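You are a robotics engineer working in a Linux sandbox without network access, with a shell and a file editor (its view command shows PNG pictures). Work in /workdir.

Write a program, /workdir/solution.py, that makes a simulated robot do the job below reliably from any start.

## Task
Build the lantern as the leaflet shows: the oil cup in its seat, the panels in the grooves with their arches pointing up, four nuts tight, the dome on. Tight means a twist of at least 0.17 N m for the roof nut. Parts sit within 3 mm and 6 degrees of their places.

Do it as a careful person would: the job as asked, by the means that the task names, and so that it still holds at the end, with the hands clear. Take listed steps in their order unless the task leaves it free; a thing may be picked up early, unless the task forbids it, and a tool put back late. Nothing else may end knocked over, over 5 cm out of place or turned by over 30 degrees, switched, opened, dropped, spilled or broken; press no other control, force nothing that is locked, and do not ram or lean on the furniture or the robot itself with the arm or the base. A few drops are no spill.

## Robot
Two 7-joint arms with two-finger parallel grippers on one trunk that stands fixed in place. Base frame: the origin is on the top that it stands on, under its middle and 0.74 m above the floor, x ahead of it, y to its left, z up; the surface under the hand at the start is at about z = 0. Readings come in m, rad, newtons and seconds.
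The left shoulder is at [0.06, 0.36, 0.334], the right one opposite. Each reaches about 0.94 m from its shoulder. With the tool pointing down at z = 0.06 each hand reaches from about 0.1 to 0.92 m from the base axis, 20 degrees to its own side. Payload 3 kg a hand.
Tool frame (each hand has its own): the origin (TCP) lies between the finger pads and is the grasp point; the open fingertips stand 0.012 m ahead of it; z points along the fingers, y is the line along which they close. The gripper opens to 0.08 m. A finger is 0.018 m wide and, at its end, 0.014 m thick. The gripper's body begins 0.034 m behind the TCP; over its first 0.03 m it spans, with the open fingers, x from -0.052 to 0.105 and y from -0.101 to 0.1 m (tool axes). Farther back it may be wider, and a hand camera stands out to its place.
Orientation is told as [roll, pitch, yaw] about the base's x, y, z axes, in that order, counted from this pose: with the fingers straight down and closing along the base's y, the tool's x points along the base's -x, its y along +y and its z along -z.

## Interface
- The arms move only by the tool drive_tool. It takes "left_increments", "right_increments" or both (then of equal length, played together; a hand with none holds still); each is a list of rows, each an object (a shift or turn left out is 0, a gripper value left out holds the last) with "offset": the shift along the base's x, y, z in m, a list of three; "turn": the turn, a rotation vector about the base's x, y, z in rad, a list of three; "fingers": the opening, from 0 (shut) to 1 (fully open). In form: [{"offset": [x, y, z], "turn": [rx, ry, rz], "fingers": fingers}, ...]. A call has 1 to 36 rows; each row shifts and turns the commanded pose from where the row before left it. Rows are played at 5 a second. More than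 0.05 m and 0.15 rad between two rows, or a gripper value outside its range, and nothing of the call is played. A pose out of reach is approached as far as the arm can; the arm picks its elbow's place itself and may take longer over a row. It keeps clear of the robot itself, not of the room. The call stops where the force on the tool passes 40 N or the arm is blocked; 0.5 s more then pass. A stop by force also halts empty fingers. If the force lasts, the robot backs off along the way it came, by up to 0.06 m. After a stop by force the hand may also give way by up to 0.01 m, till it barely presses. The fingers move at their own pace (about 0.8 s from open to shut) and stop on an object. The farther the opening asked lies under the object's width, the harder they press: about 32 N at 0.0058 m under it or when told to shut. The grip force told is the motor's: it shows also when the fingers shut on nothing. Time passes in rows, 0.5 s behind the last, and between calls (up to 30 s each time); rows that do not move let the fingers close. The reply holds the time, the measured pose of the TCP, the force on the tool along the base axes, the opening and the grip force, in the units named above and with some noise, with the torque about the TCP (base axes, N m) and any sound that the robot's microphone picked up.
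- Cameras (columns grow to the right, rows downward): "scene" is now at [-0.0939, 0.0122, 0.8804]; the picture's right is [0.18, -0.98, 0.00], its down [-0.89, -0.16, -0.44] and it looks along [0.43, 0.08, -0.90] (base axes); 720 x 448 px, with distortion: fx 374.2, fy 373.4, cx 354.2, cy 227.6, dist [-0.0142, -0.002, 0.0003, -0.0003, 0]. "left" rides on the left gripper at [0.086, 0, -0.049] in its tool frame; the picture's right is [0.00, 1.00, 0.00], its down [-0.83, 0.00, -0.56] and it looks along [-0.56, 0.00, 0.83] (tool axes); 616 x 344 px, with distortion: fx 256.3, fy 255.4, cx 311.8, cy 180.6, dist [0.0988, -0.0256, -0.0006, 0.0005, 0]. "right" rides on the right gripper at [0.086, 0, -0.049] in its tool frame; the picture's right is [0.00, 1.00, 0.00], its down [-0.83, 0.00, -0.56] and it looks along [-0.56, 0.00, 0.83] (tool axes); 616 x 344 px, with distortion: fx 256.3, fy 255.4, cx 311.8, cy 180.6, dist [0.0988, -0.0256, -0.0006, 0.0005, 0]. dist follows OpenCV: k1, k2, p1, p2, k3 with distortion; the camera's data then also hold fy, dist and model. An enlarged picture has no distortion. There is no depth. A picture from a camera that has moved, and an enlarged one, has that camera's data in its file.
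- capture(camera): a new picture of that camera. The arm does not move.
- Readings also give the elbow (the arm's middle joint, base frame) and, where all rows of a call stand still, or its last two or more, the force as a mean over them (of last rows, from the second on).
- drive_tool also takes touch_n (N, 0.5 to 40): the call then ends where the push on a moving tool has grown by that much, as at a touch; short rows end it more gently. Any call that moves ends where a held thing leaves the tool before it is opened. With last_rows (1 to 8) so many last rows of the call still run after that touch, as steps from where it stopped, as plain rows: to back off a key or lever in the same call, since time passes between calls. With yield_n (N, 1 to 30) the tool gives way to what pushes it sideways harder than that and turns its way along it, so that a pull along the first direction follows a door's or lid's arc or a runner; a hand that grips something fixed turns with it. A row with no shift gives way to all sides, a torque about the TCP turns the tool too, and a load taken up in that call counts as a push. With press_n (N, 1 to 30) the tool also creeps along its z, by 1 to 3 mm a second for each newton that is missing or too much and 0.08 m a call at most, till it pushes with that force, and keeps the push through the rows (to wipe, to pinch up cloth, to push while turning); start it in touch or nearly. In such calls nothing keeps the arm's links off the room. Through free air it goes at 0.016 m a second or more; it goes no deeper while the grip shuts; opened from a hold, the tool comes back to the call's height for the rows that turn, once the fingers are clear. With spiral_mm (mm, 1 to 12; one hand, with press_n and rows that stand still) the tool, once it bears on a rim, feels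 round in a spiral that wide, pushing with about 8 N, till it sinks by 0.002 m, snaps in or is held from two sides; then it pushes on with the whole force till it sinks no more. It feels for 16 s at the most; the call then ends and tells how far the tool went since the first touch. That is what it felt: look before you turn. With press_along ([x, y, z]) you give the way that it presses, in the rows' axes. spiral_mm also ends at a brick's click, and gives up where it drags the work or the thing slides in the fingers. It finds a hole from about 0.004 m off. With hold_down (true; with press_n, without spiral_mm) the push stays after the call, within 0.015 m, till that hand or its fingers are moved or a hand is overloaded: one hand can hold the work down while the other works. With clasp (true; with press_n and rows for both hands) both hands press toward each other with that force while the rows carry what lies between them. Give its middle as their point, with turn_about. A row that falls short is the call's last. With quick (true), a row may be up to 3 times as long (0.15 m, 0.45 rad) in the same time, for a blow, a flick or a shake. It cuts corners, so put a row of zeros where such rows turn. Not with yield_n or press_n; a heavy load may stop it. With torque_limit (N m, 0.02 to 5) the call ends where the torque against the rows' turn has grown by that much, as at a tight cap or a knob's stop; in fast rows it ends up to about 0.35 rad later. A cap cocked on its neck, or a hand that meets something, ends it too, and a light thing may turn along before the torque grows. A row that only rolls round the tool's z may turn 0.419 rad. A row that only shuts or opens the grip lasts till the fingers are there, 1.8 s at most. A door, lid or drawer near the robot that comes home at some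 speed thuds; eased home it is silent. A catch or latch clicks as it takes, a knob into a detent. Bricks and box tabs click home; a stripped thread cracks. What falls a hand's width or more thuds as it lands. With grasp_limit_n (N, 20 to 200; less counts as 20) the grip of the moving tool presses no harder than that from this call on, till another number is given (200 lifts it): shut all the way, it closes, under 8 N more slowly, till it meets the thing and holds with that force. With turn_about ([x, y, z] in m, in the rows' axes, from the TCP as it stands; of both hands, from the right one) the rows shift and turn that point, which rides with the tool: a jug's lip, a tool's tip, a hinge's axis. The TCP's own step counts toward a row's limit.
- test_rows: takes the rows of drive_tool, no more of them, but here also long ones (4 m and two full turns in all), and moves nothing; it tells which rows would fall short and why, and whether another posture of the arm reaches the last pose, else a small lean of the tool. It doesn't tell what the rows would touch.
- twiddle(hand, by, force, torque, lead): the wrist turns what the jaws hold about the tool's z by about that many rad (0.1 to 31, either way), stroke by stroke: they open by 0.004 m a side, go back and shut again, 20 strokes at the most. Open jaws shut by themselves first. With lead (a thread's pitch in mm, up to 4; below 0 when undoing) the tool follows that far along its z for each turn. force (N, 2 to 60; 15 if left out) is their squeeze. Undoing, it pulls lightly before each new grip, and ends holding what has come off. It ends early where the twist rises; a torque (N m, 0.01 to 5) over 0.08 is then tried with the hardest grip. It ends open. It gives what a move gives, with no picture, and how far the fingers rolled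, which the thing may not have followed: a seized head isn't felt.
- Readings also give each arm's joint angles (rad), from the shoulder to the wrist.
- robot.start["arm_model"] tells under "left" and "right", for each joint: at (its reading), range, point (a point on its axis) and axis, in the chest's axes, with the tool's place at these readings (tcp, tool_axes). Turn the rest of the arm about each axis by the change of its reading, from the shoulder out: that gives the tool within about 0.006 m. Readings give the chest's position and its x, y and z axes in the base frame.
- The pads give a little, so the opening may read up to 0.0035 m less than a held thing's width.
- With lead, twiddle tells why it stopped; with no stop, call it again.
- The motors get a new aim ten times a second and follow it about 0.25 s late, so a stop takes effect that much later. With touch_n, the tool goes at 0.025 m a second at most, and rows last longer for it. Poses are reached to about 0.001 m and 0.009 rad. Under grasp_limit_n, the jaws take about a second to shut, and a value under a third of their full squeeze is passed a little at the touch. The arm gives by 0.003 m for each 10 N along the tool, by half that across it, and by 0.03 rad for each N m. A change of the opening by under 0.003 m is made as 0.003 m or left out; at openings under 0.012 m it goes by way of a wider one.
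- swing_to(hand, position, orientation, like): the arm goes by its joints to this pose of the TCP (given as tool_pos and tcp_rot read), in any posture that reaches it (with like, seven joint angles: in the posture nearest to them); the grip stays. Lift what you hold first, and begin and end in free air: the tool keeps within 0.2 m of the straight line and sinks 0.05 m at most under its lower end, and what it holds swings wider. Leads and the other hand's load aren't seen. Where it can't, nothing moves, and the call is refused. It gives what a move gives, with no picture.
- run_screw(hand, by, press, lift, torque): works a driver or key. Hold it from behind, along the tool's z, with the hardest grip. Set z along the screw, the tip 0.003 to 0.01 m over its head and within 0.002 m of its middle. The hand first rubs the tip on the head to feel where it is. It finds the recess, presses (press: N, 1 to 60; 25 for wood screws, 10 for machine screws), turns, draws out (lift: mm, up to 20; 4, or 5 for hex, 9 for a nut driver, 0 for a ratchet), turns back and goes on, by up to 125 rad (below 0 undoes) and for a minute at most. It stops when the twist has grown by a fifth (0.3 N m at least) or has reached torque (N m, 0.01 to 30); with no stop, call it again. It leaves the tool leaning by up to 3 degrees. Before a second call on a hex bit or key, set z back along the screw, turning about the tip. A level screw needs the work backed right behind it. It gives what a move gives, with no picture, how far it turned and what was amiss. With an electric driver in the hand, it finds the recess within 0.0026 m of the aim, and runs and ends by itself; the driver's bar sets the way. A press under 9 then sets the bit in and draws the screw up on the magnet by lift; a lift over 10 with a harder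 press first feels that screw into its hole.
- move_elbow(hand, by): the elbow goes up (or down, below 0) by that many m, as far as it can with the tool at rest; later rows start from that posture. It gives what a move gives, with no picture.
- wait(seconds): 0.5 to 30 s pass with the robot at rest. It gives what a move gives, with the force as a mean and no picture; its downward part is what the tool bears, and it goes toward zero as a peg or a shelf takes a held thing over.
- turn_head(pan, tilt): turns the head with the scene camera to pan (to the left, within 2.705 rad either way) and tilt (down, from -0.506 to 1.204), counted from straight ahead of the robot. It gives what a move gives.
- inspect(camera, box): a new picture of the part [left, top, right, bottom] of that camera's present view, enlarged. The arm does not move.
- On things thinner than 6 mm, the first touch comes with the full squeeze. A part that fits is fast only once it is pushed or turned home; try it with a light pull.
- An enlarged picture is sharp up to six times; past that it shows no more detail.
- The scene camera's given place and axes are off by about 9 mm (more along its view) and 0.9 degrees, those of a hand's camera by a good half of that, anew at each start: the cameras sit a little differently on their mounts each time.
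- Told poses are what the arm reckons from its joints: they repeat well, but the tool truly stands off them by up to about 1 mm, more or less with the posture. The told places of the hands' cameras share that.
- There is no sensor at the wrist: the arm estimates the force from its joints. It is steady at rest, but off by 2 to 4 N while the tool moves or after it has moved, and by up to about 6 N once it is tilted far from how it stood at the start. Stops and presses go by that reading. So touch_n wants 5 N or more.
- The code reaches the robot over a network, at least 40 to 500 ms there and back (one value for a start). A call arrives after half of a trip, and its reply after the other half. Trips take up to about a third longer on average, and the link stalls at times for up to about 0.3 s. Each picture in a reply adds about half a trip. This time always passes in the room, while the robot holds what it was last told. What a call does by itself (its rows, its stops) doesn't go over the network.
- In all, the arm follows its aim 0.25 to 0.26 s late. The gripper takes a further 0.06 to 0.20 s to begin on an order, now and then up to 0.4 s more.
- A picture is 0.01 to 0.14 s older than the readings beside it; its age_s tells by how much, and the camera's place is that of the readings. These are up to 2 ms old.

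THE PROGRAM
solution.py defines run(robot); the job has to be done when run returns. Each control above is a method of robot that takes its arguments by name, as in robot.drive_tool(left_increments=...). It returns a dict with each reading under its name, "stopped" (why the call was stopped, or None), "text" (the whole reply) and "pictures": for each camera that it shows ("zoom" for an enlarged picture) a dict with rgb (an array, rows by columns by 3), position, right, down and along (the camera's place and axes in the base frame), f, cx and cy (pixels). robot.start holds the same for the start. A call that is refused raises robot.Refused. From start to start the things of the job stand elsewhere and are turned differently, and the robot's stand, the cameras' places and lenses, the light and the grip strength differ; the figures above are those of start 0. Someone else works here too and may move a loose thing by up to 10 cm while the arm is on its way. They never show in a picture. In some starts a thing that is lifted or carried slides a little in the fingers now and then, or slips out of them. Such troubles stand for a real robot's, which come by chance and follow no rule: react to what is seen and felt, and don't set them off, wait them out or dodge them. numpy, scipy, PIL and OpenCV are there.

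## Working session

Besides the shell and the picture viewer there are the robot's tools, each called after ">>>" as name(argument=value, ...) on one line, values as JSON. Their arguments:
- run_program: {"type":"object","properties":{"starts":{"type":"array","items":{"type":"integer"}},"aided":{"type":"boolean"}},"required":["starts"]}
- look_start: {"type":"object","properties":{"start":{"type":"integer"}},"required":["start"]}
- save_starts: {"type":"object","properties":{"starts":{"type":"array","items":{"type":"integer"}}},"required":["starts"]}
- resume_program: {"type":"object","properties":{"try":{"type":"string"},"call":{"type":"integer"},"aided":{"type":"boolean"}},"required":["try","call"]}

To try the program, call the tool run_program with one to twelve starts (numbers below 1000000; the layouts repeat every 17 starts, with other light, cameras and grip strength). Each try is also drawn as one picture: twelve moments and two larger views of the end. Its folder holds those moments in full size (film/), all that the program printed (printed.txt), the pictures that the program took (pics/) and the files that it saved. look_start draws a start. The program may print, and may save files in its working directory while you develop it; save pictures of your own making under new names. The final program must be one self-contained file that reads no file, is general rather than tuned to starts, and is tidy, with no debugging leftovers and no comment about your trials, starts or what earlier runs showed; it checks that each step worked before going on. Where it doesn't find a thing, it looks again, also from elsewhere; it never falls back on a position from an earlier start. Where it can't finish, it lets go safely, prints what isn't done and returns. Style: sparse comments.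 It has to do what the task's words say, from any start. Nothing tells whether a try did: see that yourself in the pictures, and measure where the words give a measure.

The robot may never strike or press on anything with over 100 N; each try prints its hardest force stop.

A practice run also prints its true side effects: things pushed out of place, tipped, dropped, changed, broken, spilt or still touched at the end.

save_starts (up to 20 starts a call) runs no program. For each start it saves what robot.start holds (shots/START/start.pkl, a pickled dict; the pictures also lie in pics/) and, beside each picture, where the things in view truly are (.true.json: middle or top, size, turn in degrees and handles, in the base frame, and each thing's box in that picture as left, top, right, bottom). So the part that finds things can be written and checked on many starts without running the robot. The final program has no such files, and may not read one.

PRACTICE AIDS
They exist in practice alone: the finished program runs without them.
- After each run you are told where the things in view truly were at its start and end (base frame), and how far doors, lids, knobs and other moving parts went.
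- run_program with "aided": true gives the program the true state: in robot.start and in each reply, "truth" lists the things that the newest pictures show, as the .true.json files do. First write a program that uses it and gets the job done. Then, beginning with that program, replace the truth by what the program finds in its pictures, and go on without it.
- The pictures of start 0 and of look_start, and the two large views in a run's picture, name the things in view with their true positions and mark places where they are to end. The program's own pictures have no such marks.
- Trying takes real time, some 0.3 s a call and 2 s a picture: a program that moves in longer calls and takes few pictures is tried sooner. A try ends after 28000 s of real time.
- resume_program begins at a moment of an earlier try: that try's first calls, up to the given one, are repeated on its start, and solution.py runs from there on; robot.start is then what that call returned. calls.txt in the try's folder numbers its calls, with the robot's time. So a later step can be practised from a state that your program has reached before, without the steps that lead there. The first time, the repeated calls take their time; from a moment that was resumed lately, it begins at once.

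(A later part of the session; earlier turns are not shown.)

```bash
cd /workdir; cat src/g_job.py
```

```text
# ---------------------------------------------------------------- the job

class Job(Handler):
    def __init__(self, robot):
        super().__init__(robot)
        self.racks = [Thing('post rack'), Thing('panel rack')]
        self.parts = [Thing('cup'), *self.racks[0].load, *self.racks[1].load, Thing('roof'),
                      *[Thing('nut') for _ in range(4)], Thing('dome')]

    def mounted(self, kind):
        return [part for part in self.base.load if part.kind == kind]

    def vacancies(self, part):
        """The places on the base that are left for a part, as seats, and how far the hand turns there."""
        places = [place for place in PLACES[part.kind]
                  if all(norm((place - other.place)[:2, 3]) > 0.02 for other in self.mounted(part.kind))]
        return places, [(self.base.pose @ place, 0.) for place in places], STROKE * (part.kind == 'nut')

    def rehearse(self, site, rated):
        """Thinks the build through with the base at a site; tells the highest cost that rated gives a part."""
        saved = [(thing, thing.holder, thing.place) for thing in [self.base, *self.parts]]
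        self.base.attach(None, site)
        worst = 0.
        for part in self.parts:
            if part.holder is not self.base and np.isfinite(worst):
                places, *goal = self.vacancies(part)
                cost, index = rated(part, *goal)[:2]
                worst = max(worst, cost)
                part.attach(self.base, places[index])
        for thing, holder, place in saved:
            thing.attach(holder, place)
        return worst

    def effort(self, part, seats, sweep):
        """What a part costs at its best seat; a loose one could be moved first, so its own place doesn't count."""
        if part.holder:
            return self.choose(part, top_grasps(part), seats, sweep)
        grasps = [grasp for grasp, _ in top_grasps(part)]
        costs = np.min([self.placings(arm, part, grasps, seats, sweep)[0] for arm in self.cell.arms], (0, 1))
        return costs.min(), costs.argmin()

    def site_base(self):
        """Leaves the base where it is if there is room to work there, else moves it."""
        base = self.base
        here = np.inf if self.hand_of(base) else self.rehearse(base.pose, self.effort)
        print('site cost', here)
        if here > 2.5:
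            sites = [spot @ spin(z=heading(base.pose[:3, 0])) for spot, _ in self.free_spots(base, 3)]
            sites = [(site, self.rehearse(site, self.effort)) for site in sites]
            print('site costs', sites)
            sites = [(site, cost) for site, cost in sites if cost < here - 0.5]
            if not (sites and self.shift_to(base, top_grasps(base), sites)) and not np.isfinite(here):
                raise Trouble('there is no place to build at')
        return True

    def prepare(self, part):
        """Stands a nut up, and moves a loose part that the lantern would hem in."""
        if not upright(part):
            return self.stand_up(part)

        def rated(other, *goal):
            return self.choose(part, top_grasps(part), *goal) if other is part else (0, 0)

        if self.hand_of(part) or self.rehearse(self.base.pose, rated) > 2.5:
            self.make_room(part)
        return True

    def guides(self, part, place):
        """The mounted parts that a part goes into or onto."""
        if part.kind in ('nut', 'dome'):
            return self.mounted('roof')
        posts = sorted(self.mounted('post'), key=lambda post: norm((post.place - place)[:2, 3]))
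        return posts[:{'panel': 2, 'roof': 4}.get(part.kind, 0)]

    def seat(self, part, place):
        """Where a part belongs, going by its guides."""
        pose, guides = self.base.pose @ place, self.guides(part, place)
        if part.kind == 'panel':
            a, b = (min(apply(post.pose, GROOVE_TOPS), key=lambda top: norm(top - pose[:3, 3])) for post in guides)
            return shift(*(a + b)[:2] / 2, pose[2, 3]) @ spin(z=heading((b - a) * np.sign((b - a) @ pose[:3, 0])))
        if part.kind == 'roof':
            pose[:2, 3] = np.mean([(post.pose @ shift(z=0.115))[:2, 3] for post in guides], 0)
        elif guides:
            roof = guides[0]
            pose = roof.pose @ inv(min(PLACES['roof'], key=lambda ideal: norm(ideal - roof.place))) @ place
        return pose

    def sight(self, arm, part, place):
        """Measures the held part and its seat in one picture."""
        seat, points = self.seat(part, place), cloud([part])
        points = points[points[:, 2] < points[:, 2].min() + 0.05]
        view = arm.look(np.vstack([points, seat[:3, 3] + [0, 0, GRIPS[part.kind][3] * MM]]), 0.025)
        self.measure_held(arm, view, part)
        if not self.mounted('roof'):
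            view.fit(self.base, seat, [0.002, 0.002, 0, 0, 0, 0.005], self.cell.known())
        if part.kind != 'roof':
            for guide in self.guides(part, place):
                self.refine(view, guide)

    def insert(self, arm, part, place):
        """Lowers the held part into its seat, or starts a nut on its stud."""
        entry = GRIPS[part.kind][3] * MM

        def aim(height):
            return shift(z=height) @ self.seat(part, place) @ inv(part.place) @ shift(aside * MM)

        def left():
            return gap(aim(0), arm.pose)[0][2]

        view = arm.look(cloud(self.base.family() + [part]))
        self.measure_held(arm, view, part)
        self.locate(arm, view, self.base, 0.012)
        for aside in (0, 0, 2, -2, 4, -4):
            arm.go(aim(entry + 0.012), step=0.03)
            self.sight(arm, part, place)
            for height in (0.008, 0.005, 0.002):
                arm.go(aim(entry + height))
            if entry > 0.03 and not arm.go(aim(entry - 0.008), step=0.002, touch=6):
                arm.go(aim(0.006), step=0.005, touch=8)
            if part.kind == 'nut':
                arm.go(aim(0.004), step=0.002, touch=6)
                print('nut landed', round(left() / MM, 1))
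                arm.drive([{'turn': [0, 0, -STROKE / 6]}] * 12, press_n=5, press_along=[0, 0, -1],
                          turn_about=gap(arm.pose, part.pose)[0].tolist())
                print('nut turned', round(left() / MM, 1))
                if left() > 0.0068:
                    arm.drive([{}] * 3, press_n=8, press_along=[0, 0, -1], spiral_mm=3)
            elif entry < 0.03 or left() < 0.01:
                arm.go(aim(-0.004), step=0.002, touch=6)
            print(part.kind, 'left', (gap(aim(0), arm.pose)[0] / MM).round(1), arm.reading('contact_force'))
            self.check_hold(arm, part)
            if left() < (0.007 if part.kind == 'nut' else min(0.45 * entry, 0.005)):
                return
            arm.rise(entry + 0.012 - left(), step=0.01)
        raise Trouble(f'the {part.kind} does not go into its place')

    def tighten(self, arm, nut, place):
        """Runs a started nut down in quick strokes, then twists it till the wrist feels it tight."""
        end = shift(*nut.pose[:2, 3], place[2, 3] + 0.0195) @ spin(z=heading(-arm.pose[:3, 0])) @ FINGERS_DOWN
        forth = [{'fingers': 0}] + [{'turn': [0, 0, -STROKE / 2]}] * 4
        back = [{'fingers': 0.39}] + [{'turn': [0, 0, STROKE / 2]}] * 4
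        arm.grip(0.031)
        nut.attach(self.base, place)
        arm.go(end)
        for _ in range(6):
            if arm.drive((back + forth) * 3) or arm.opening < 0.02:
                break
        for _ in range(30):
            arm.grip(0.031)
            arm.go(end @ spin(z=-2 * STROKE))
            stopped = self.cell.call('twiddle', hand=arm.name, by=2 * STROKE, lead=1, torque=0.26, force=40)['stopped']
            print('twiddle', stopped)
            if stopped:
                return 'twist' in stopped
        return False

    def mount(self, part):
        """One go at bringing a part to its place; True once it sits there."""
        places, seats, sweep = self.vacancies(part)
        if part.kind == 'nut' and not upright(part):
            return self.stand_up(part)
        if not self.hand_of(part):
            cost, _, *way = self.choose(part, top_grasps(part), seats, sweep)
            if not np.isfinite(cost):
                if part.holder:
                    raise Trouble(f'no hand can bring the {part.kind} to its place')
                return self.make_room(part)
            self.fetch(part, *way)
        arm = part.holder
        place = places[self.carry(arm, part, seats, sweep)]
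        self.insert(arm, part, place @ spin(z=sweep))
        if part.kind == 'nut' and not self.tighten(arm, part, place):
            print('a nut is not tight')
        self.release(arm, part, self.base, place)
        view = arm.look(cloud(self.base.family()))
        self.locate(arm, view, self.base, 0.005)
        if self.refine(view, part) < 0.3:
            print(f'the {part.kind} is not seen in its place')
        return True

    def persist(self, action, *arguments):
        """Repeats an action until it tells that it is done, putting things right after each trouble."""
        for _ in range(8):
            try:
                if action(*arguments):
                    return True
            except Trouble as trouble:
                print('trouble:', trouble)
                self.recover()
        return False

    def recover(self):
        cell = self.cell
        for arm in cell.arms:
            for thing in list(arm.load):
                if arm.opening < 0.6 * GRIPS[thing.kind][0] * MM:
                    thing.attach(None, thing.pose)
                    cell.things += [thing] * (thing not in cell.things)
                    cell.missing.append(thing)
            if arm.pose[2, 3] < 0.2:
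                arm.rise(min(0.1, 0.22 - arm.pose[2, 3]), step=0.02)
        cell.find()

    def set_up(self):
        loose = [part for part in self.parts if not part.holder]
        self.cell.survey([self.base, *self.racks, *loose])
        if not self.persist(self.site_base):
            raise Trouble('the base has no place to be built on')
        for part in loose[1:]:
            self.persist(self.prepare, part)

    def build(self):
        for part in self.parts:
            if part.holder is not self.base and not self.persist(self.mount, part):
                raise Trouble(f'the {part.kind} could not be mounted')
        for arm in self.cell.arms:
            arm.park()


def run(robot):
    job = Job(robot)
    try:
        job.set_up()
        job.build()
    except Trouble as trouble:
        print('not finished:', trouble)
```

```bash
cd /workdir; cat dev/debug.py; cat resume.sh; cat v.sh; cat show.py; cat held.py; cat dev/lib.py; cat dev/g1.py; ls dev runs; cat shots/0/pics/000_scene.true.json | head -c 1500
```

```text
# ---- development hooks
import pickle as _pk, time as _time, traceback as _tb, builtins as _bi
np.set_printoptions(precision=2,suppress=True,linewidth=170)
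_L={'n':0,'calls':0,'views':[],'cell':None,'quiet':0}
_KIND={'lantern base':'base','oil cup':'cup','lantern roof':'roof','lantern dome':'dome','roof nut':'nut','grooved post':'post','pierced panel':'panel','post rack':'post rack','panel rack':'panel rack'}
_MID={'base':9,'cup':13,'roof':9,'dome':39,'nut':16.7,'post':57.5,'panel':45.5,'post rack':8.5,'panel rack':11}
_f=open('log.txt','w'); _v=open('verbose.txt','w')
def _log(*a):
    c=_L['cell']; _bi.print('[%d %.0fs]'%(_L['calls'],c.readings['t'] if c else 0),*a,file=_f,flush=True)
def print(*a):
    _log('##',*a)
    if any(w in str(a[0]) for w in ('trouble','not ','done')): _bi.print('[%d]'%_L['calls'],*a)
_call=Cell.call
def call(self,name,**k):
    _L['cell']=self
    try: r=_call(self,name,**k)
    except Trouble:
        _log('REFUSED',name,{a:np.round(b,3).tolist() if a in('position','orientation','like') else b for a,b in k.items()},[a.joints for a in self.arms]); raise
    _L['calls']+=1
    if name!='inspect':
        kk={a:(('%d rows sum %s %s %s'%(len(b),np.sum([x.get('offset',[0,0,0]) for x in b],0)*1000,np.sum([x.get('turn',[0,0,0]) for x in b],0)/DEG,[x['fingers'] for x in b if 'fingers' in x])) if 'increments' in a else (np.round(b,3).tolist() if isinstance(b,list) else b)) for a,b in k.items()}
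        _bi.print('[%d]'%_L['calls'],name,kk,'\n   ',r['text'].replace('\n',' | '),file=_v,flush=True)
    if r.get('stopped') and 'as much as was asked' not in r['stopped']: _log('STOP',name,r['stopped'])
    if r.get('heard'): _log('HEARD',name,r['heard'])
    if name=='inspect': _L['pic']=r['pictures']['zoom']; _L['truth']=r.get('truth',[])
    return r
Cell.call=call
def _state(c):
    return [(t.kind,t.pose,getattr(t.holder,'kind',getattr(t.holder,'name',None))) for t in c.known()]
_look=Arm.look
def look(self,*a,**k):
    v=_look(self,*a,**k); v.id=_L['calls']; v.truth=_L['truth']; v.fits=[]
    p=dict(_L['pic']); p['rgb']=cv2.imencode('.png',p['rgb'])[1]
    _pk.dump(dict(id=v.id,pic=p,mount=self.mount,wood=self.wood,tool=self.pose,opening=self.opening,truth=v.truth,state=_state(self.cell),arm=self.name),_L['out']); _L['out'].flush()
    return v
Arm.look=look
def _err(t,truth):
    c=apply(t.pose,np.array([0,0,_MID[t.kind]*MM])); L=[u for u in truth if _KIND.get(u['name'])==t.kind]
    if not L: return ''
    u=min(L,key=lambda u:norm(c-u['centre'])); per={'base':90,'roof':90,'post':360,'panel':180,'post rack':180,'panel rack':180}.get(t.kind)
    y=(heading(t.pose[:3,0])/DEG-u['yaw']+per/2)%per-per/2 if per else 0
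    return 'err %s %.1f tilt %.1f/%s'%(((c-u['centre'])/MM).round(1),y,np.arccos(np.clip(t.pose[2,2],-1,1))/DEG,u['tilt'])
_fit=View.fit
def fit(self,thing,axes,spread,others=(),whole=True):
    b=thing.pose; s=_fit(self,thing,axes,spread,others,whole)
    if not _L['quiet']:
        w,r=gap(b,thing.pose); held=thing.holder in _L['cell'].arms
        _log('  fit v%d'%self.id,thing.kind+'*'*held,'%.2f'%s,'mv',(w/MM).round(1),(r/DEG).round(1),_err(thing,self.truth))
        _pk.dump(dict(fit=self.id,kind=thing.kind,dots=self.project(self.contour(thing.family() if whole else [thing],[o for o in others if o not in (thing.family() if whole else [thing])])[0])),_L['out'])
    return s
View.fit=fit
_ident=View.identify
def identify(self,*a):
    _L['quiet']=1; r=_ident(self,*a); _L['quiet']=0
    s=' '.join('%s %.2f'%(f[1].kind,f[3]) for f in sorted(self.found,key=lambda f:-f[0])[:4])
    if r: b=r[0].pose; r[0].move(r[1]); s+=' at %s '%r[1][:3,3]+_err(r[0],self.truth); r[0].move(b)
    _log('  identify v%d'%self.id,s); return r
View.identify=identify
def _wrap(cls,name,show=None):
    f=getattr(cls,name)
    def g(self,*a,**k):
        if not show: _log(name,*[getattr(x,'kind',getattr(x,'name','')) for x in a])
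        t=_time.process_time(); r=f(self,*a,**k)
        if show: _log(name,show(self,a,r),'cpu %.1f'%(_time.process_time()-t))
        return r
    setattr(cls,name,g)
for n in('fetch','insert','set_down','release','recover','make_room','stand_up','tighten','prepare'): _wrap(Job,n)
_wrap(Job,'choose',lambda s,a,r:(a[0].kind,round(float(r[0]),2))+((r[2].name,r[4].round(2),'tilt %.0f'%(np.arccos(-(a[0].pose@r[3])[2,2].clip(-1,1))/DEG)) if len(r)>2 else ()))
_wrap(Cell,'map_room',lambda s,a,r:(round(s.far,3),round(s.left,3),round(s.right,3),[(t.pose[:2,3].round(3),round(heading(t.pose[:3,0])/DEG)) for t in s.leaflet]))
_wrap(Arm,'calibrate',lambda s,a,r:np.r_[s.mount[:3,3],gap(SAME,s.mount)[1]]*1000)
def _everything(job): return job.cell.arms+[job.base]+job.racks+job.parts
def _save(job):
    c=job.cell; E=_everything(job); ix=lambda t:None if t is None else E.index(t)
    d=dict(things=[(ix(t.holder),t.place.tolist()) for t in E[2:]],listed=[ix(t) for t in c.things],missing=[ix(t) for t in c.missing],
           arms=[(a.mount.tolist(),np.array(a.wood).tolist(),a.eye.tolist()) for a in c.arms],fix=[(p.tolist(),[float(x) for x in b]) for p,b in c.fixtures],
           edges=[float(x) for x in(c.far,c.left,c.right)],leaflet=[t.pose.tolist() for t in c.leaflet],model=c.readings['arm_model'],
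           lens=[{k:(np.array(v).tolist() if k!='rgb' else v.shape) for k,v in a.lens.items() if k in('rgb','f','cx','cy','position','right','down','along')} for a in c.arms])
    _bi.print(_L['calls'],repr(d),file=open('states.txt','a'))
def _load(robot,d,calls):
    st=dict(robot.start); st['arm_model']=d['model']; st['pictures']={n:dict(l,rgb=np.zeros(l['rgb'])) for n,l in zip(('left','right'),d['lens'])}
    class P:
        start=st
        def __getattr__(s,n): return getattr(robot,n)
    job=Job(P()); c=job.cell; E=_everything(job); _L['calls']=calls; _L['cell']=c
    for t,(h,p) in zip(E[2:],d['things']): t.attach(None if h is None else E[h],np.array(p))
    c.things=[E[k] for k in d['listed']]; c.missing=[E[k] for k in d['missing']]
    for a,(m,w,e) in zip(c.arms,d['arms']): a.mount,a.wood,a.eye=np.array(m),np.array(w),np.array(e)
    c.fixtures=[(np.array(p),tuple(b)) for p,b in d['fix']]; c.far,c.left,c.right=d['edges']; c.leaflet=[Thing('leaflet',np.array(p)) for p in d['leaflet']]
    return job
def _saving(name):
    f=getattr(Job,name)
    def g(self,*a):
        _save(self); return f(self,*a)
    setattr(Job,name,g)
for n in('mount','prepare','site_base','recover'): _saving(n)
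_run=run
def run(robot):
    _L['out']=open('views.pkl','wb')
    try: _run(robot)
    except Exception: _bi.print(_tb.format_exc())
    _log('END cpu',_time.process_time()); _L['out'].close()
#!/bin/sh
# resume.sh runs/X call [body.py] : solution that goes on from a saved state
cd /workdir
python3 - "$@" > /tmp/res.py <<'P'
import sys
L=[l for l in open(sys.argv[1]+'/states.txt') if l.split()[0]==sys.argv[2]]
print('\n_STATE='+L[0].split(' ',1)[1])
print('def _body(job):\n    job.build()')
if len(sys.argv)>3: print(open(sys.argv[3]).read())
print('''def _run(robot):
    job=_load(robot,_STATE,%s)
    try: _body(job)
    except Trouble as t: print('not finished:',t)'''%sys.argv[2])
P
./mk.sh /tmp/res.py
#!/bin/sh
# v.sh run from to : compact replies
python3 - "$@" <<'P'
import sys,re
r,a,b=sys.argv[1],int(sys.argv[2]),int(sys.argv[3]); L=open(r+'/verbose.txt').read().split('\n')
for h,t in zip(L[::2],L[1::2]):
    n=int(h[1:h.index(']')])
    if a<=n<=b:
        arm='left' if 'left' in h else 'right'; o='right' if arm=='left' else 'left'
        parts=[p for p in t.strip().split(' | ') if not p.startswith((o+'_','chest','head','t:')) and 'elbow:' not in p and not p.startswith('truth')]
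        print(h[:230]); print('    ',' | '.join(parts).replace(arm+'_','')[:900])
P
import sys,pickle,cv2,numpy as np
run=sys.argv[1]; ids=[int(a) for a in sys.argv[3:]]; cols=int(sys.argv[2]); f=open(run+'/views.pkl','rb'); ims={}; k=3/cols if cols<3 else 1
C=[(255,0,0),(0,255,0),(0,255,255),(255,0,255)]; n={}
while 1:
    try: e=pickle.load(f)
    except Exception: break
    if e.get('id') in ids:
        im=cv2.imdecode(e['pic']['rgb'],1); im=cv2.resize((255*(im/255)**.85).astype(np.uint8),None,fx=k,fy=k,interpolation=cv2.INTER_CUBIC); cv2.putText(im,str(e['id']),(3,14),0,.5,(255,255,0)); ims[e['id']]=im; n[e['id']]=0
    if e.get('fit') in ims:
        for u in e['dots']: cv2.circle(ims[e['fit']],tuple(((u+.5)*k*16-8).astype(int)),11,C[n[e['fit']]%4],-1,cv2.LINE_AA,4)
        n[e['fit']]+=1
L=[ims[i] for i in ids if i in ims]; L+=[L[0]*0]*(-len(L)%cols)
cv2.imwrite('v/a.png',np.vstack([np.hstack(L[i:i+cols]) for i in range(0,len(L),cols)])[...,::-1])
import sys,re,numpy as np
np.set_printoptions(precision=1,suppress=True)
for run in sys.argv[1:]:
    seen=set(); out=[]
    for l in open(run+'/log.txt'):
        m=re.search(r'fit v(\d+) (\w+)\* ([\d.]+) mv \[(.*?)\] \[(.*?)\] err \[(.*?)\] (\S+) tilt (\S+)/(\d+)',l)
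        if m and m[1] not in seen:
            seen.add(m[1]); mv,err=(np.array(m[k].split(),float) for k in(4,6)); out.append('%s%s %s %s/%s'%(m[2],m[1],err-mv,m[8],m[9]))
    print(run,' | '.join(out))
import glob,pickle,sys,time
for f in sorted(glob.glob('/workdir/src/*.py')): exec(compile(open(f).read(),f,'exec'))
np.set_printoptions(precision=2,suppress=True,linewidth=170)
def paint(v,P,k=2,col=(255,0,0),im=None,gamma=.75):
    if im is None: im=cv2.resize((255*(v.rgb/255)**gamma).astype(np.uint8),None,fx=k,fy=k,interpolation=cv2.INTER_CUBIC)
    for u in v.project(P):
        if np.all(np.abs(u)<5000): cv2.circle(im,tuple(((u+.5)*k*16-8).astype(int)),12,col,-1,cv2.LINE_AA,4)
    return im
def sheet(ims,cols,f='/workdir/v/a.png'):
    h=max(i.shape[0] for i in ims); w=max(i.shape[1] for i in ims)
    ims=[np.pad(i,((0,h-i.shape[0]),(0,w-i.shape[1]),(0,0))) for i in ims]; ims+=[ims[0]*0]*(-len(ims)%cols)
    cv2.imwrite(f,np.vstack([np.hstack(ims[i:i+cols]) for i in range(0,len(ims),cols)])[...,::-1])
def six(M): return np.r_[M[:3,3],Rotation.from_matrix(M[:3,:3]).as_rotvec()]
def M6(x): return shift(*x[:3])@spin(*x[3:])
def tool_of(pic): 
    T=np.eye(4); T[:3,3],T[:3,:3]=pic['pose']; return T
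KIND={'lantern base':'base','oil cup':'cup','lantern roof':'roof','lantern dome':'dome','roof nut':'nut','grooved post':'post','pierced panel':'panel','post rack':'post rack','panel rack':'panel rack'}
def true_things(truth):
    out=[]; by={}
    for t in truth: by.setdefault(t['name'],[]).append(t)
    for n,L in by.items():
        k=KIND.get(n)
        if k in('post','panel'):
            if len(L)==4: out.append(Thing(k+' rack',shift(*np.mean([t['centre'] for t in L],0)[:2])@spin(z=L[0]['yaw']*DEG)))
        elif k and 'rack' not in k:
            for t in L:
                T=shift(*t['centre'][:2])@spin(z=t['yaw']*DEG)
                out.append(Thing(k,T@shift(-.0167,0,.0132)@spin(y=93*DEG) if k=='nut' else T))
    return out
def all_truth(V):
    out=[]
    for pic in V.values():
        for t in pic['truth']:
            if not any(u['name']==t['name'] and norm(np.subtract(u['centre'],t['centre']))<.01 for u in out): out.append(t)
    return out
def finger_mount(pic):
    T=tool_of(pic); mount=SAME
    for it in range(3):
        v=View(pic,mount); P,W=v.dots(apply(T,np.vstack([PAD_EDGES,PAD_EDGES*[1,-1,1]])),500)
        mv,sup=v.align(P,W,frame(T[:3,3],v.pose[:3,:3].T),np.array([.01,.01,.018,.03,.03,.03])/(1+it)); mount=mount@inv(v.pose)@inv(mv)@v.pose
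    return mount
def wood_of(v):
    g=np.stack(np.meshgrid(np.arange(.2,.5,.005),np.arange(-.4,.45,.005),0),-1).reshape(-1,3); u=v.project(g); u=u[v.shows(u)].astype(int)
    return np.median(v.tints()[u[:,1],u[:,0]],0)
def load_views(run):
    f=open(run+'/views.pkl','rb'); V={}
    while 1:
        try: e=pickle.load(f)
        except Exception: break
        if 'id' in e: V[e['id']]=e
    return V
def view_of(e):
    p=dict(e['pic']); p['rgb']=cv2.imdecode(p['rgb'],1); v=View(p,e['mount']); v.wood=e['wood']
    v.fingers=[Thing('finger', e['tool'] @ side @ shift(y=e['opening'] / 2)) for side in turns(2)]; return v
exec(open('/workdir/dev/lib.py').read())
import re
for run in sys.argv[1:]:
    V=load_views(run); L=open(run+'/log.txt').read().split('\n'); ids=[]
    for a,b in zip(L,L[1:]):
        m=re.search(r'fit v(\d+) post [\d]',b)
        if m and 'post rack' in a: ids.append(int(m[1]))
    for i in ids:
        e=V[i]; v=view_of(e); t=min([u for u in e['truth'] if u['name']=='grooved post'],key=lambda u:norm(u['centre']-e['tool'][:3,3]))
        th=Thing('post',shift(t['centre'][0]-.0007,t['centre'][1],.006)@spin(z=t['yaw']*DEG)); v.fit(th,th.pose,[.002,.002,0,.015,.015,.1])
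        def level(P):
            P=apply(th.pose,P*MM); P=P[~v.hidden(P+[0,0,.0002],[th])] if len(P) else P
            return map_coordinates(v.image.mean(2),v.project(P).T[::-1],order=1) if len(P) else np.zeros(0)
        out=[]
        for q in turns(4):
            g=np.array([(x,y,103) for x in(4.2,5.2,6.2) for y in(-.8,0,.8)],float); f=np.array([(x,y,103) for x in(4.2,5.2,6.2) for y in(-3.5,3.5)],float)
            a,b=level(apply(q,g)),level(apply(q,f)); out.append(abs(np.median(a)-np.median(b))/np.median(b) if len(a)>2 and len(b) else np.nan)
        print(run[5:],i,np.array(out),'tool tilt %.0f'%(np.arccos(-e['tool'][2,2].clip(-1,1))/DEG))
dev:
core0.py
d1.py
d2.py
debug.py
e1.py
e2.py
e3.py
e4.py
e5.py
e6.py
e7.py
f1.py
f2.py
fix2.npy
g1.py
k1.py
lib.py
m1.py
m1b.py
m2.py
o1.py
p1.py
p2.py
pads.npy
s1.py
s2.py
s3.py
s4.py
s5.py
vis0.py
x1.py
x1a.py
x1b.py
x1c.py
x1rows.pkl
x2.py

runs:
002_start2
003_start2
004_start2
005_start2
006_start1
006_start14
006_start16
006_start6
006_start8
007_start2
008_start2
009_start18
009_start2
009_start31
009_start42
010_start2
010_start23
010_start35
010_start48
011_start5
012_start5
013_start5
014_start5
015_start5
016_start5
017_start5
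018_start5
019_start5
020_start5
021_start5
022_start5
023_start21
023_start5
{"time_s": 0.0, "things": [{"name": "lantern base", "centre": [0.436, 0.186, 0.009], "size": [0.11, 0.11, 0.018], "yaw": 117.0, "tilt": 0, "foot_top_z": [0.0, 0.018], "box": [310, 168, 358, 211]}, {"name": "oil cup", "centre": [0.473, -0.128, 0.013], "size": [0.04, 0.04, 0.026], "yaw": -3.0, "tilt": 0, "foot_top_z": [0.0, 0.026], "box": [442, 185, 457, 200]}, {"name": "lantern roof", "centre": [0.437, 0.024, 0.009], "size": [0.11, 0.11, 0.018], "yaw": -157.0, "tilt": 0, "foot_top_z": [0.0, 0.018], "box": [368, 179, 416, 219]}, {"name": "grooved post", "centre": [0.251, 0.398, 0.064], "size": [0.014, 0.014, 0.115], "yaw": -89.0, "tilt": 0, "foot_top_z": [0.006, 0.121], "box": [225, 215, 243, 237]}, {"name": "pierced panel", "centre": [0.318, 0.419, 0.052], "size": [0.074, 0.002, 0.091], "yaw": -90.0, "tilt": 2, "foot_top_z": [0.006, 0.097], "box": [217, 192, 253, 213]}, {"name": "grooved post", "centre": [0.252, 0.346, 0.064], "size": [0.014, 0.014, 0.115], "yaw": -89.0, "tilt": 0, "foot_top_z": [0.006, 0.121], "box": [246, 217, 262, 239]}, {"name": "pierced panel", "centre": [0.358, 0.419, 0.052], "size": [0.074, 0.002, 0.091], "yaw": -90.0, "tilt": 2, "foot_top_z": [0.006, 0.097], "box": [222, 179, 257, 201]}, {"name": "grooved post", "centre": [0.252, 0.294, 0.064], "size": [0.014, 0.014, 0.115], "yaw": -89.0, "tilt": 0, "foot_top_z": [0.006, 0.121], "box": [267, 221, 281, 243]}, {"name": "pierced panel", "centre": [0.398, 0.419, 0.052], "size": [0.074, 0.002, 0.091], "yaw"
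```

View /workdir/start0/pics/000_scene.png

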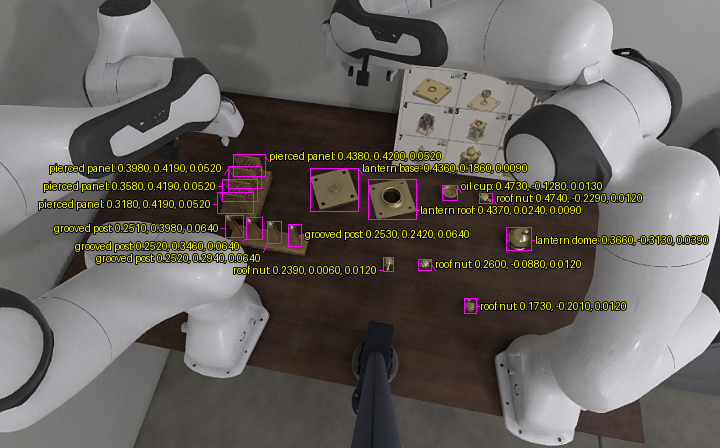

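```bash
cd /workdir; grep -n "STOP\|HEARD\|##" runs/023_start21/log.txt | cut -c1-200 | head -30; for n in $(grep "left the tool" runs/023_start21/log.txt | sed 's/^\[\([0-9]*\).*/\1/' | uniq); do ./v.sh runs/023_start21 $((n-1)) $n | cut -c1-420; done; grep "panel\*" runs/017_start5/log.txt | cut -c1-130 | head -12
```

```text
24:[23 28s] ## site cost 2.159481697688021
35:[34 63s] STOP drive_tool stopped in row 4 (left hand): the held thing left the tool; the commanded pose is now the measured one
36:[34 63s] HEARD drive_tool thud
37:[34 63s] ## trouble: stopped in row 4 (left hand): the held thing left the tool; the commanded pose is now the measured one
44:[40 74s] ## trouble: no hand can get at the nut
50:[40 74s] ## trouble: no hand can get at the nut
56:[40 74s] ## trouble: no hand can get at the nut
62:[40 74s] ## trouble: no hand can get at the nut
68:[40 74s] ## trouble: no hand can get at the nut
74:[40 74s] ## trouble: no hand can get at the nut
80:[40 74s] ## trouble: no hand can get at the nut
102:[73 125s] STOP swing_to stopped (right hand): the held thing left the tool; the commanded pose is now the measured one
103:[73 125s] HEARD swing_to thud
104:[73 125s] ## trouble: stopped (right hand): the held thing left the tool; the commanded pose is now the measured one
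141:[136 222s] ## trouble: the nut is not where it was
150:[157 258s] ## trouble: the nut is not where it was
159:[178 292s] ## trouble: the nut is not where it was
168:[199 325s] ## trouble: the nut is not where it was
177:[220 358s] ## trouble: the nut is not where it was
186:[241 392s] ## trouble: the nut is not where it was
195:[262 426s] ## trouble: the nut is not where it was
202:[275 448s] ## trouble: no hand can get at the dome
208:[275 448s] ## trouble: no hand can get at the dome
214:[275 448s] ## trouble: no hand can get at the dome
220:[275 448s] ## trouble: no hand can get at the dome
226:[275 448s] ## trouble: no hand can get at the dome
232:[275 448s] ## trouble: no hand can get at the dome
238:[275 448s] ## trouble: no hand can get at the dome
244:[275 448s] ## trouble: no hand can get at the dome
250:[285 465s] STOP drive_tool stopped in row 4 (right hand): the held thing left the tool; the commanded pose is now the measured one
[33] drive_tool {'left_increments': '4 rows sum [ 0.  0. 20.] [0. 0. 0.] []'} 
     tool_pos: [0.2298, -0.0923, 0.0387] | tcp_rot: [-0.002, -0.005, 0.309] | contact_force: [0.3, -0.4, 0.7] | wrist_torque: [-0.03, 0.09, -0.2] | opening: 0.0243 | grasp_force: 37.6 | joint angles: [1.08, 0.424, 0.106, 2.424, -0.169, 0.298, 1.648] | left joints allow a turn about the tool's z of: [5.934, -1.222]
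[34] drive_tool {'left_increments': '4 rows sum [  0.   0. 115.] [0. 0. 0.] []'} 
     tool_pos: [0.2301, -0.0922, 0.1532] | tcp_rot: [-0.002, -0.005, 0.309] | contact_force: [-0.2, -2.2, 4.4] | wrist_torque: [0.23, -0.13, -0.19] | opening: 0.0 | grasp_force: 28.7 | joint angles: [1.021, 0.115, 0.187, 2.457, -0.051, 0.571, 1.559] | left joints allow a turn about the tool's z of: [5.236, -0.524] | heard: thud | stopped in row 4 (left hand): the held thing left the tool; the commanded pose is now th
[72] drive_tool {'right_increments': '4 rows sum [  0.   0. 115.] [0. 0. 0.] []'} 
     tool_pos: [0.4907, 0.1192, 0.1518] | tcp_rot: [0.0, 0.853, -3.121] | contact_force: [1.1, -1.4, -1.9] | wrist_torque: [-0.13, -0.13, 0.08] | opening: 0.0252 | grasp_force: 0.0 | joint angles: [0.962, 0.452, -0.047, 2.037, -1.511, 0.614, -0.937] | right joints allow a turn about the tool's z of: [2.967, -2.618]
[73] swing_to {'hand': 'right', 'position': [0.501, 0.12, 0.156], 'orientation': [0.0, -0.489, -0.0], 'like': [1.095, 0.463, -0.256, 2.018, -0.651, 0.434, 1.446]} 
     tool_pos: [0.4903, 0.1195, 0.1515] | tcp_rot: [-0.002, 0.853, -3.121] | contact_force: [0.5, -1.3, -1.6] | wrist_torque: [-0.14, -0.14, 0.08] | opening: 0.0 | grasp_force: 26.5 | joint angles: [0.962, 0.454, -0.049, 2.037, -1.513, 0.614, -0.935] | heard: thud | stopped (right hand): the held thing left the tool; the commanded pose is now the measured one
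[284] drive_tool {'right_increments': '1 rows sum [0 0 0] [0. 0. 0.] [0.0]'} 
     tool_pos: [0.4038, -0.2071, 0.025] | tcp_rot: [-0.001, 0.002, 0.527] | contact_force: [0.1, 0.1, -0.3] | mean force: [0.12, 0.1, -0.14] | wrist_torque: [-0.11, -0.05, -0.01] | opening: 0.0387 | grasp_force: 37.2 | joint angles: [0.415, 0.316, -0.002, 2.747, -0.026, 0.08, -0.086] | right joints allow a turn about the tool's z of: [2.967, -4.363]
[285] drive_tool {'right_increments': '4 rows sum [ 0.  0. 20.] [0. 0. 0.] []'} 
     tool_pos: [0.404, -0.207, 0.0448] | tcp_rot: [-0.003, 0.002, 0.525] | contact_force: [-0.4, -0.9, -2.8] | wrist_torque: [0.01, -0.03, -0.03] | opening: 0.0261 | grasp_force: 0.0 | joint angles: [0.412, 0.239, 0.002, 2.766, -0.026, 0.136, -0.087] | right joints allow a turn about the tool's z of: [2.967, -4.363] | stopped in row 4 (right hand): the held thing left the tool; the commanded pose is now the measured 
[152 187s]   fit v152 panel* 0.71 mv [-1.1 -0.8  0.8] [-0.4  0.3  0.1] err [-1.   0.7  0.5] 0.5 tilt 0.4/1
[156 192s]   fit v156 panel* 0.76 mv [-0.1  0.7 -0.6] [ 0.2  0.1 -0.4] err [-0.8 -0.9  0.1] -0.0 tilt 0.3/1
[176 219s]   fit v176 panel* 0.70 mv [-1.4 -0.6  0.3] [-0.3  0.4  0. ] err [-1.7  0.1 -0.6] -0.4 tilt 0.9/0
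[180 222s]   fit v180 panel* 0.74 mv [-0.1 -0.   0.4] [-0.  -0.1 -0.2] err [-1.1  0.4 -1. ] 0.1 tilt 0.3/1
[200 248s]   fit v200 panel* 0.75 mv [-1.2 -0.7  0.1] [-0.3  0.3  0. ] err [-1.2 -0.7 -0.7] -0.4 tilt 3.1/3
[204 253s]   fit v204 panel* 0.75 mv [-0.3  1.1  0.4] [ 0.2  0.2 -0.2] err [-1.1  0.1 -0.3] 0.1 tilt 0.3/1
[224 280s]   fit v224 panel* 0.72 mv [-1.2 -0.2 -1.1] [-0.   0.4  0. ] err [-0.6 -1.1 -1.9] 0.2 tilt 3.1/3
[228 284s]   fit v228 panel* 0.77 mv [-0.1  0.2  1. ] [ 0.1 -0.1 -0.4] err [-1.6  0.1 -1. ] -0.7 tilt 0.1/0
```

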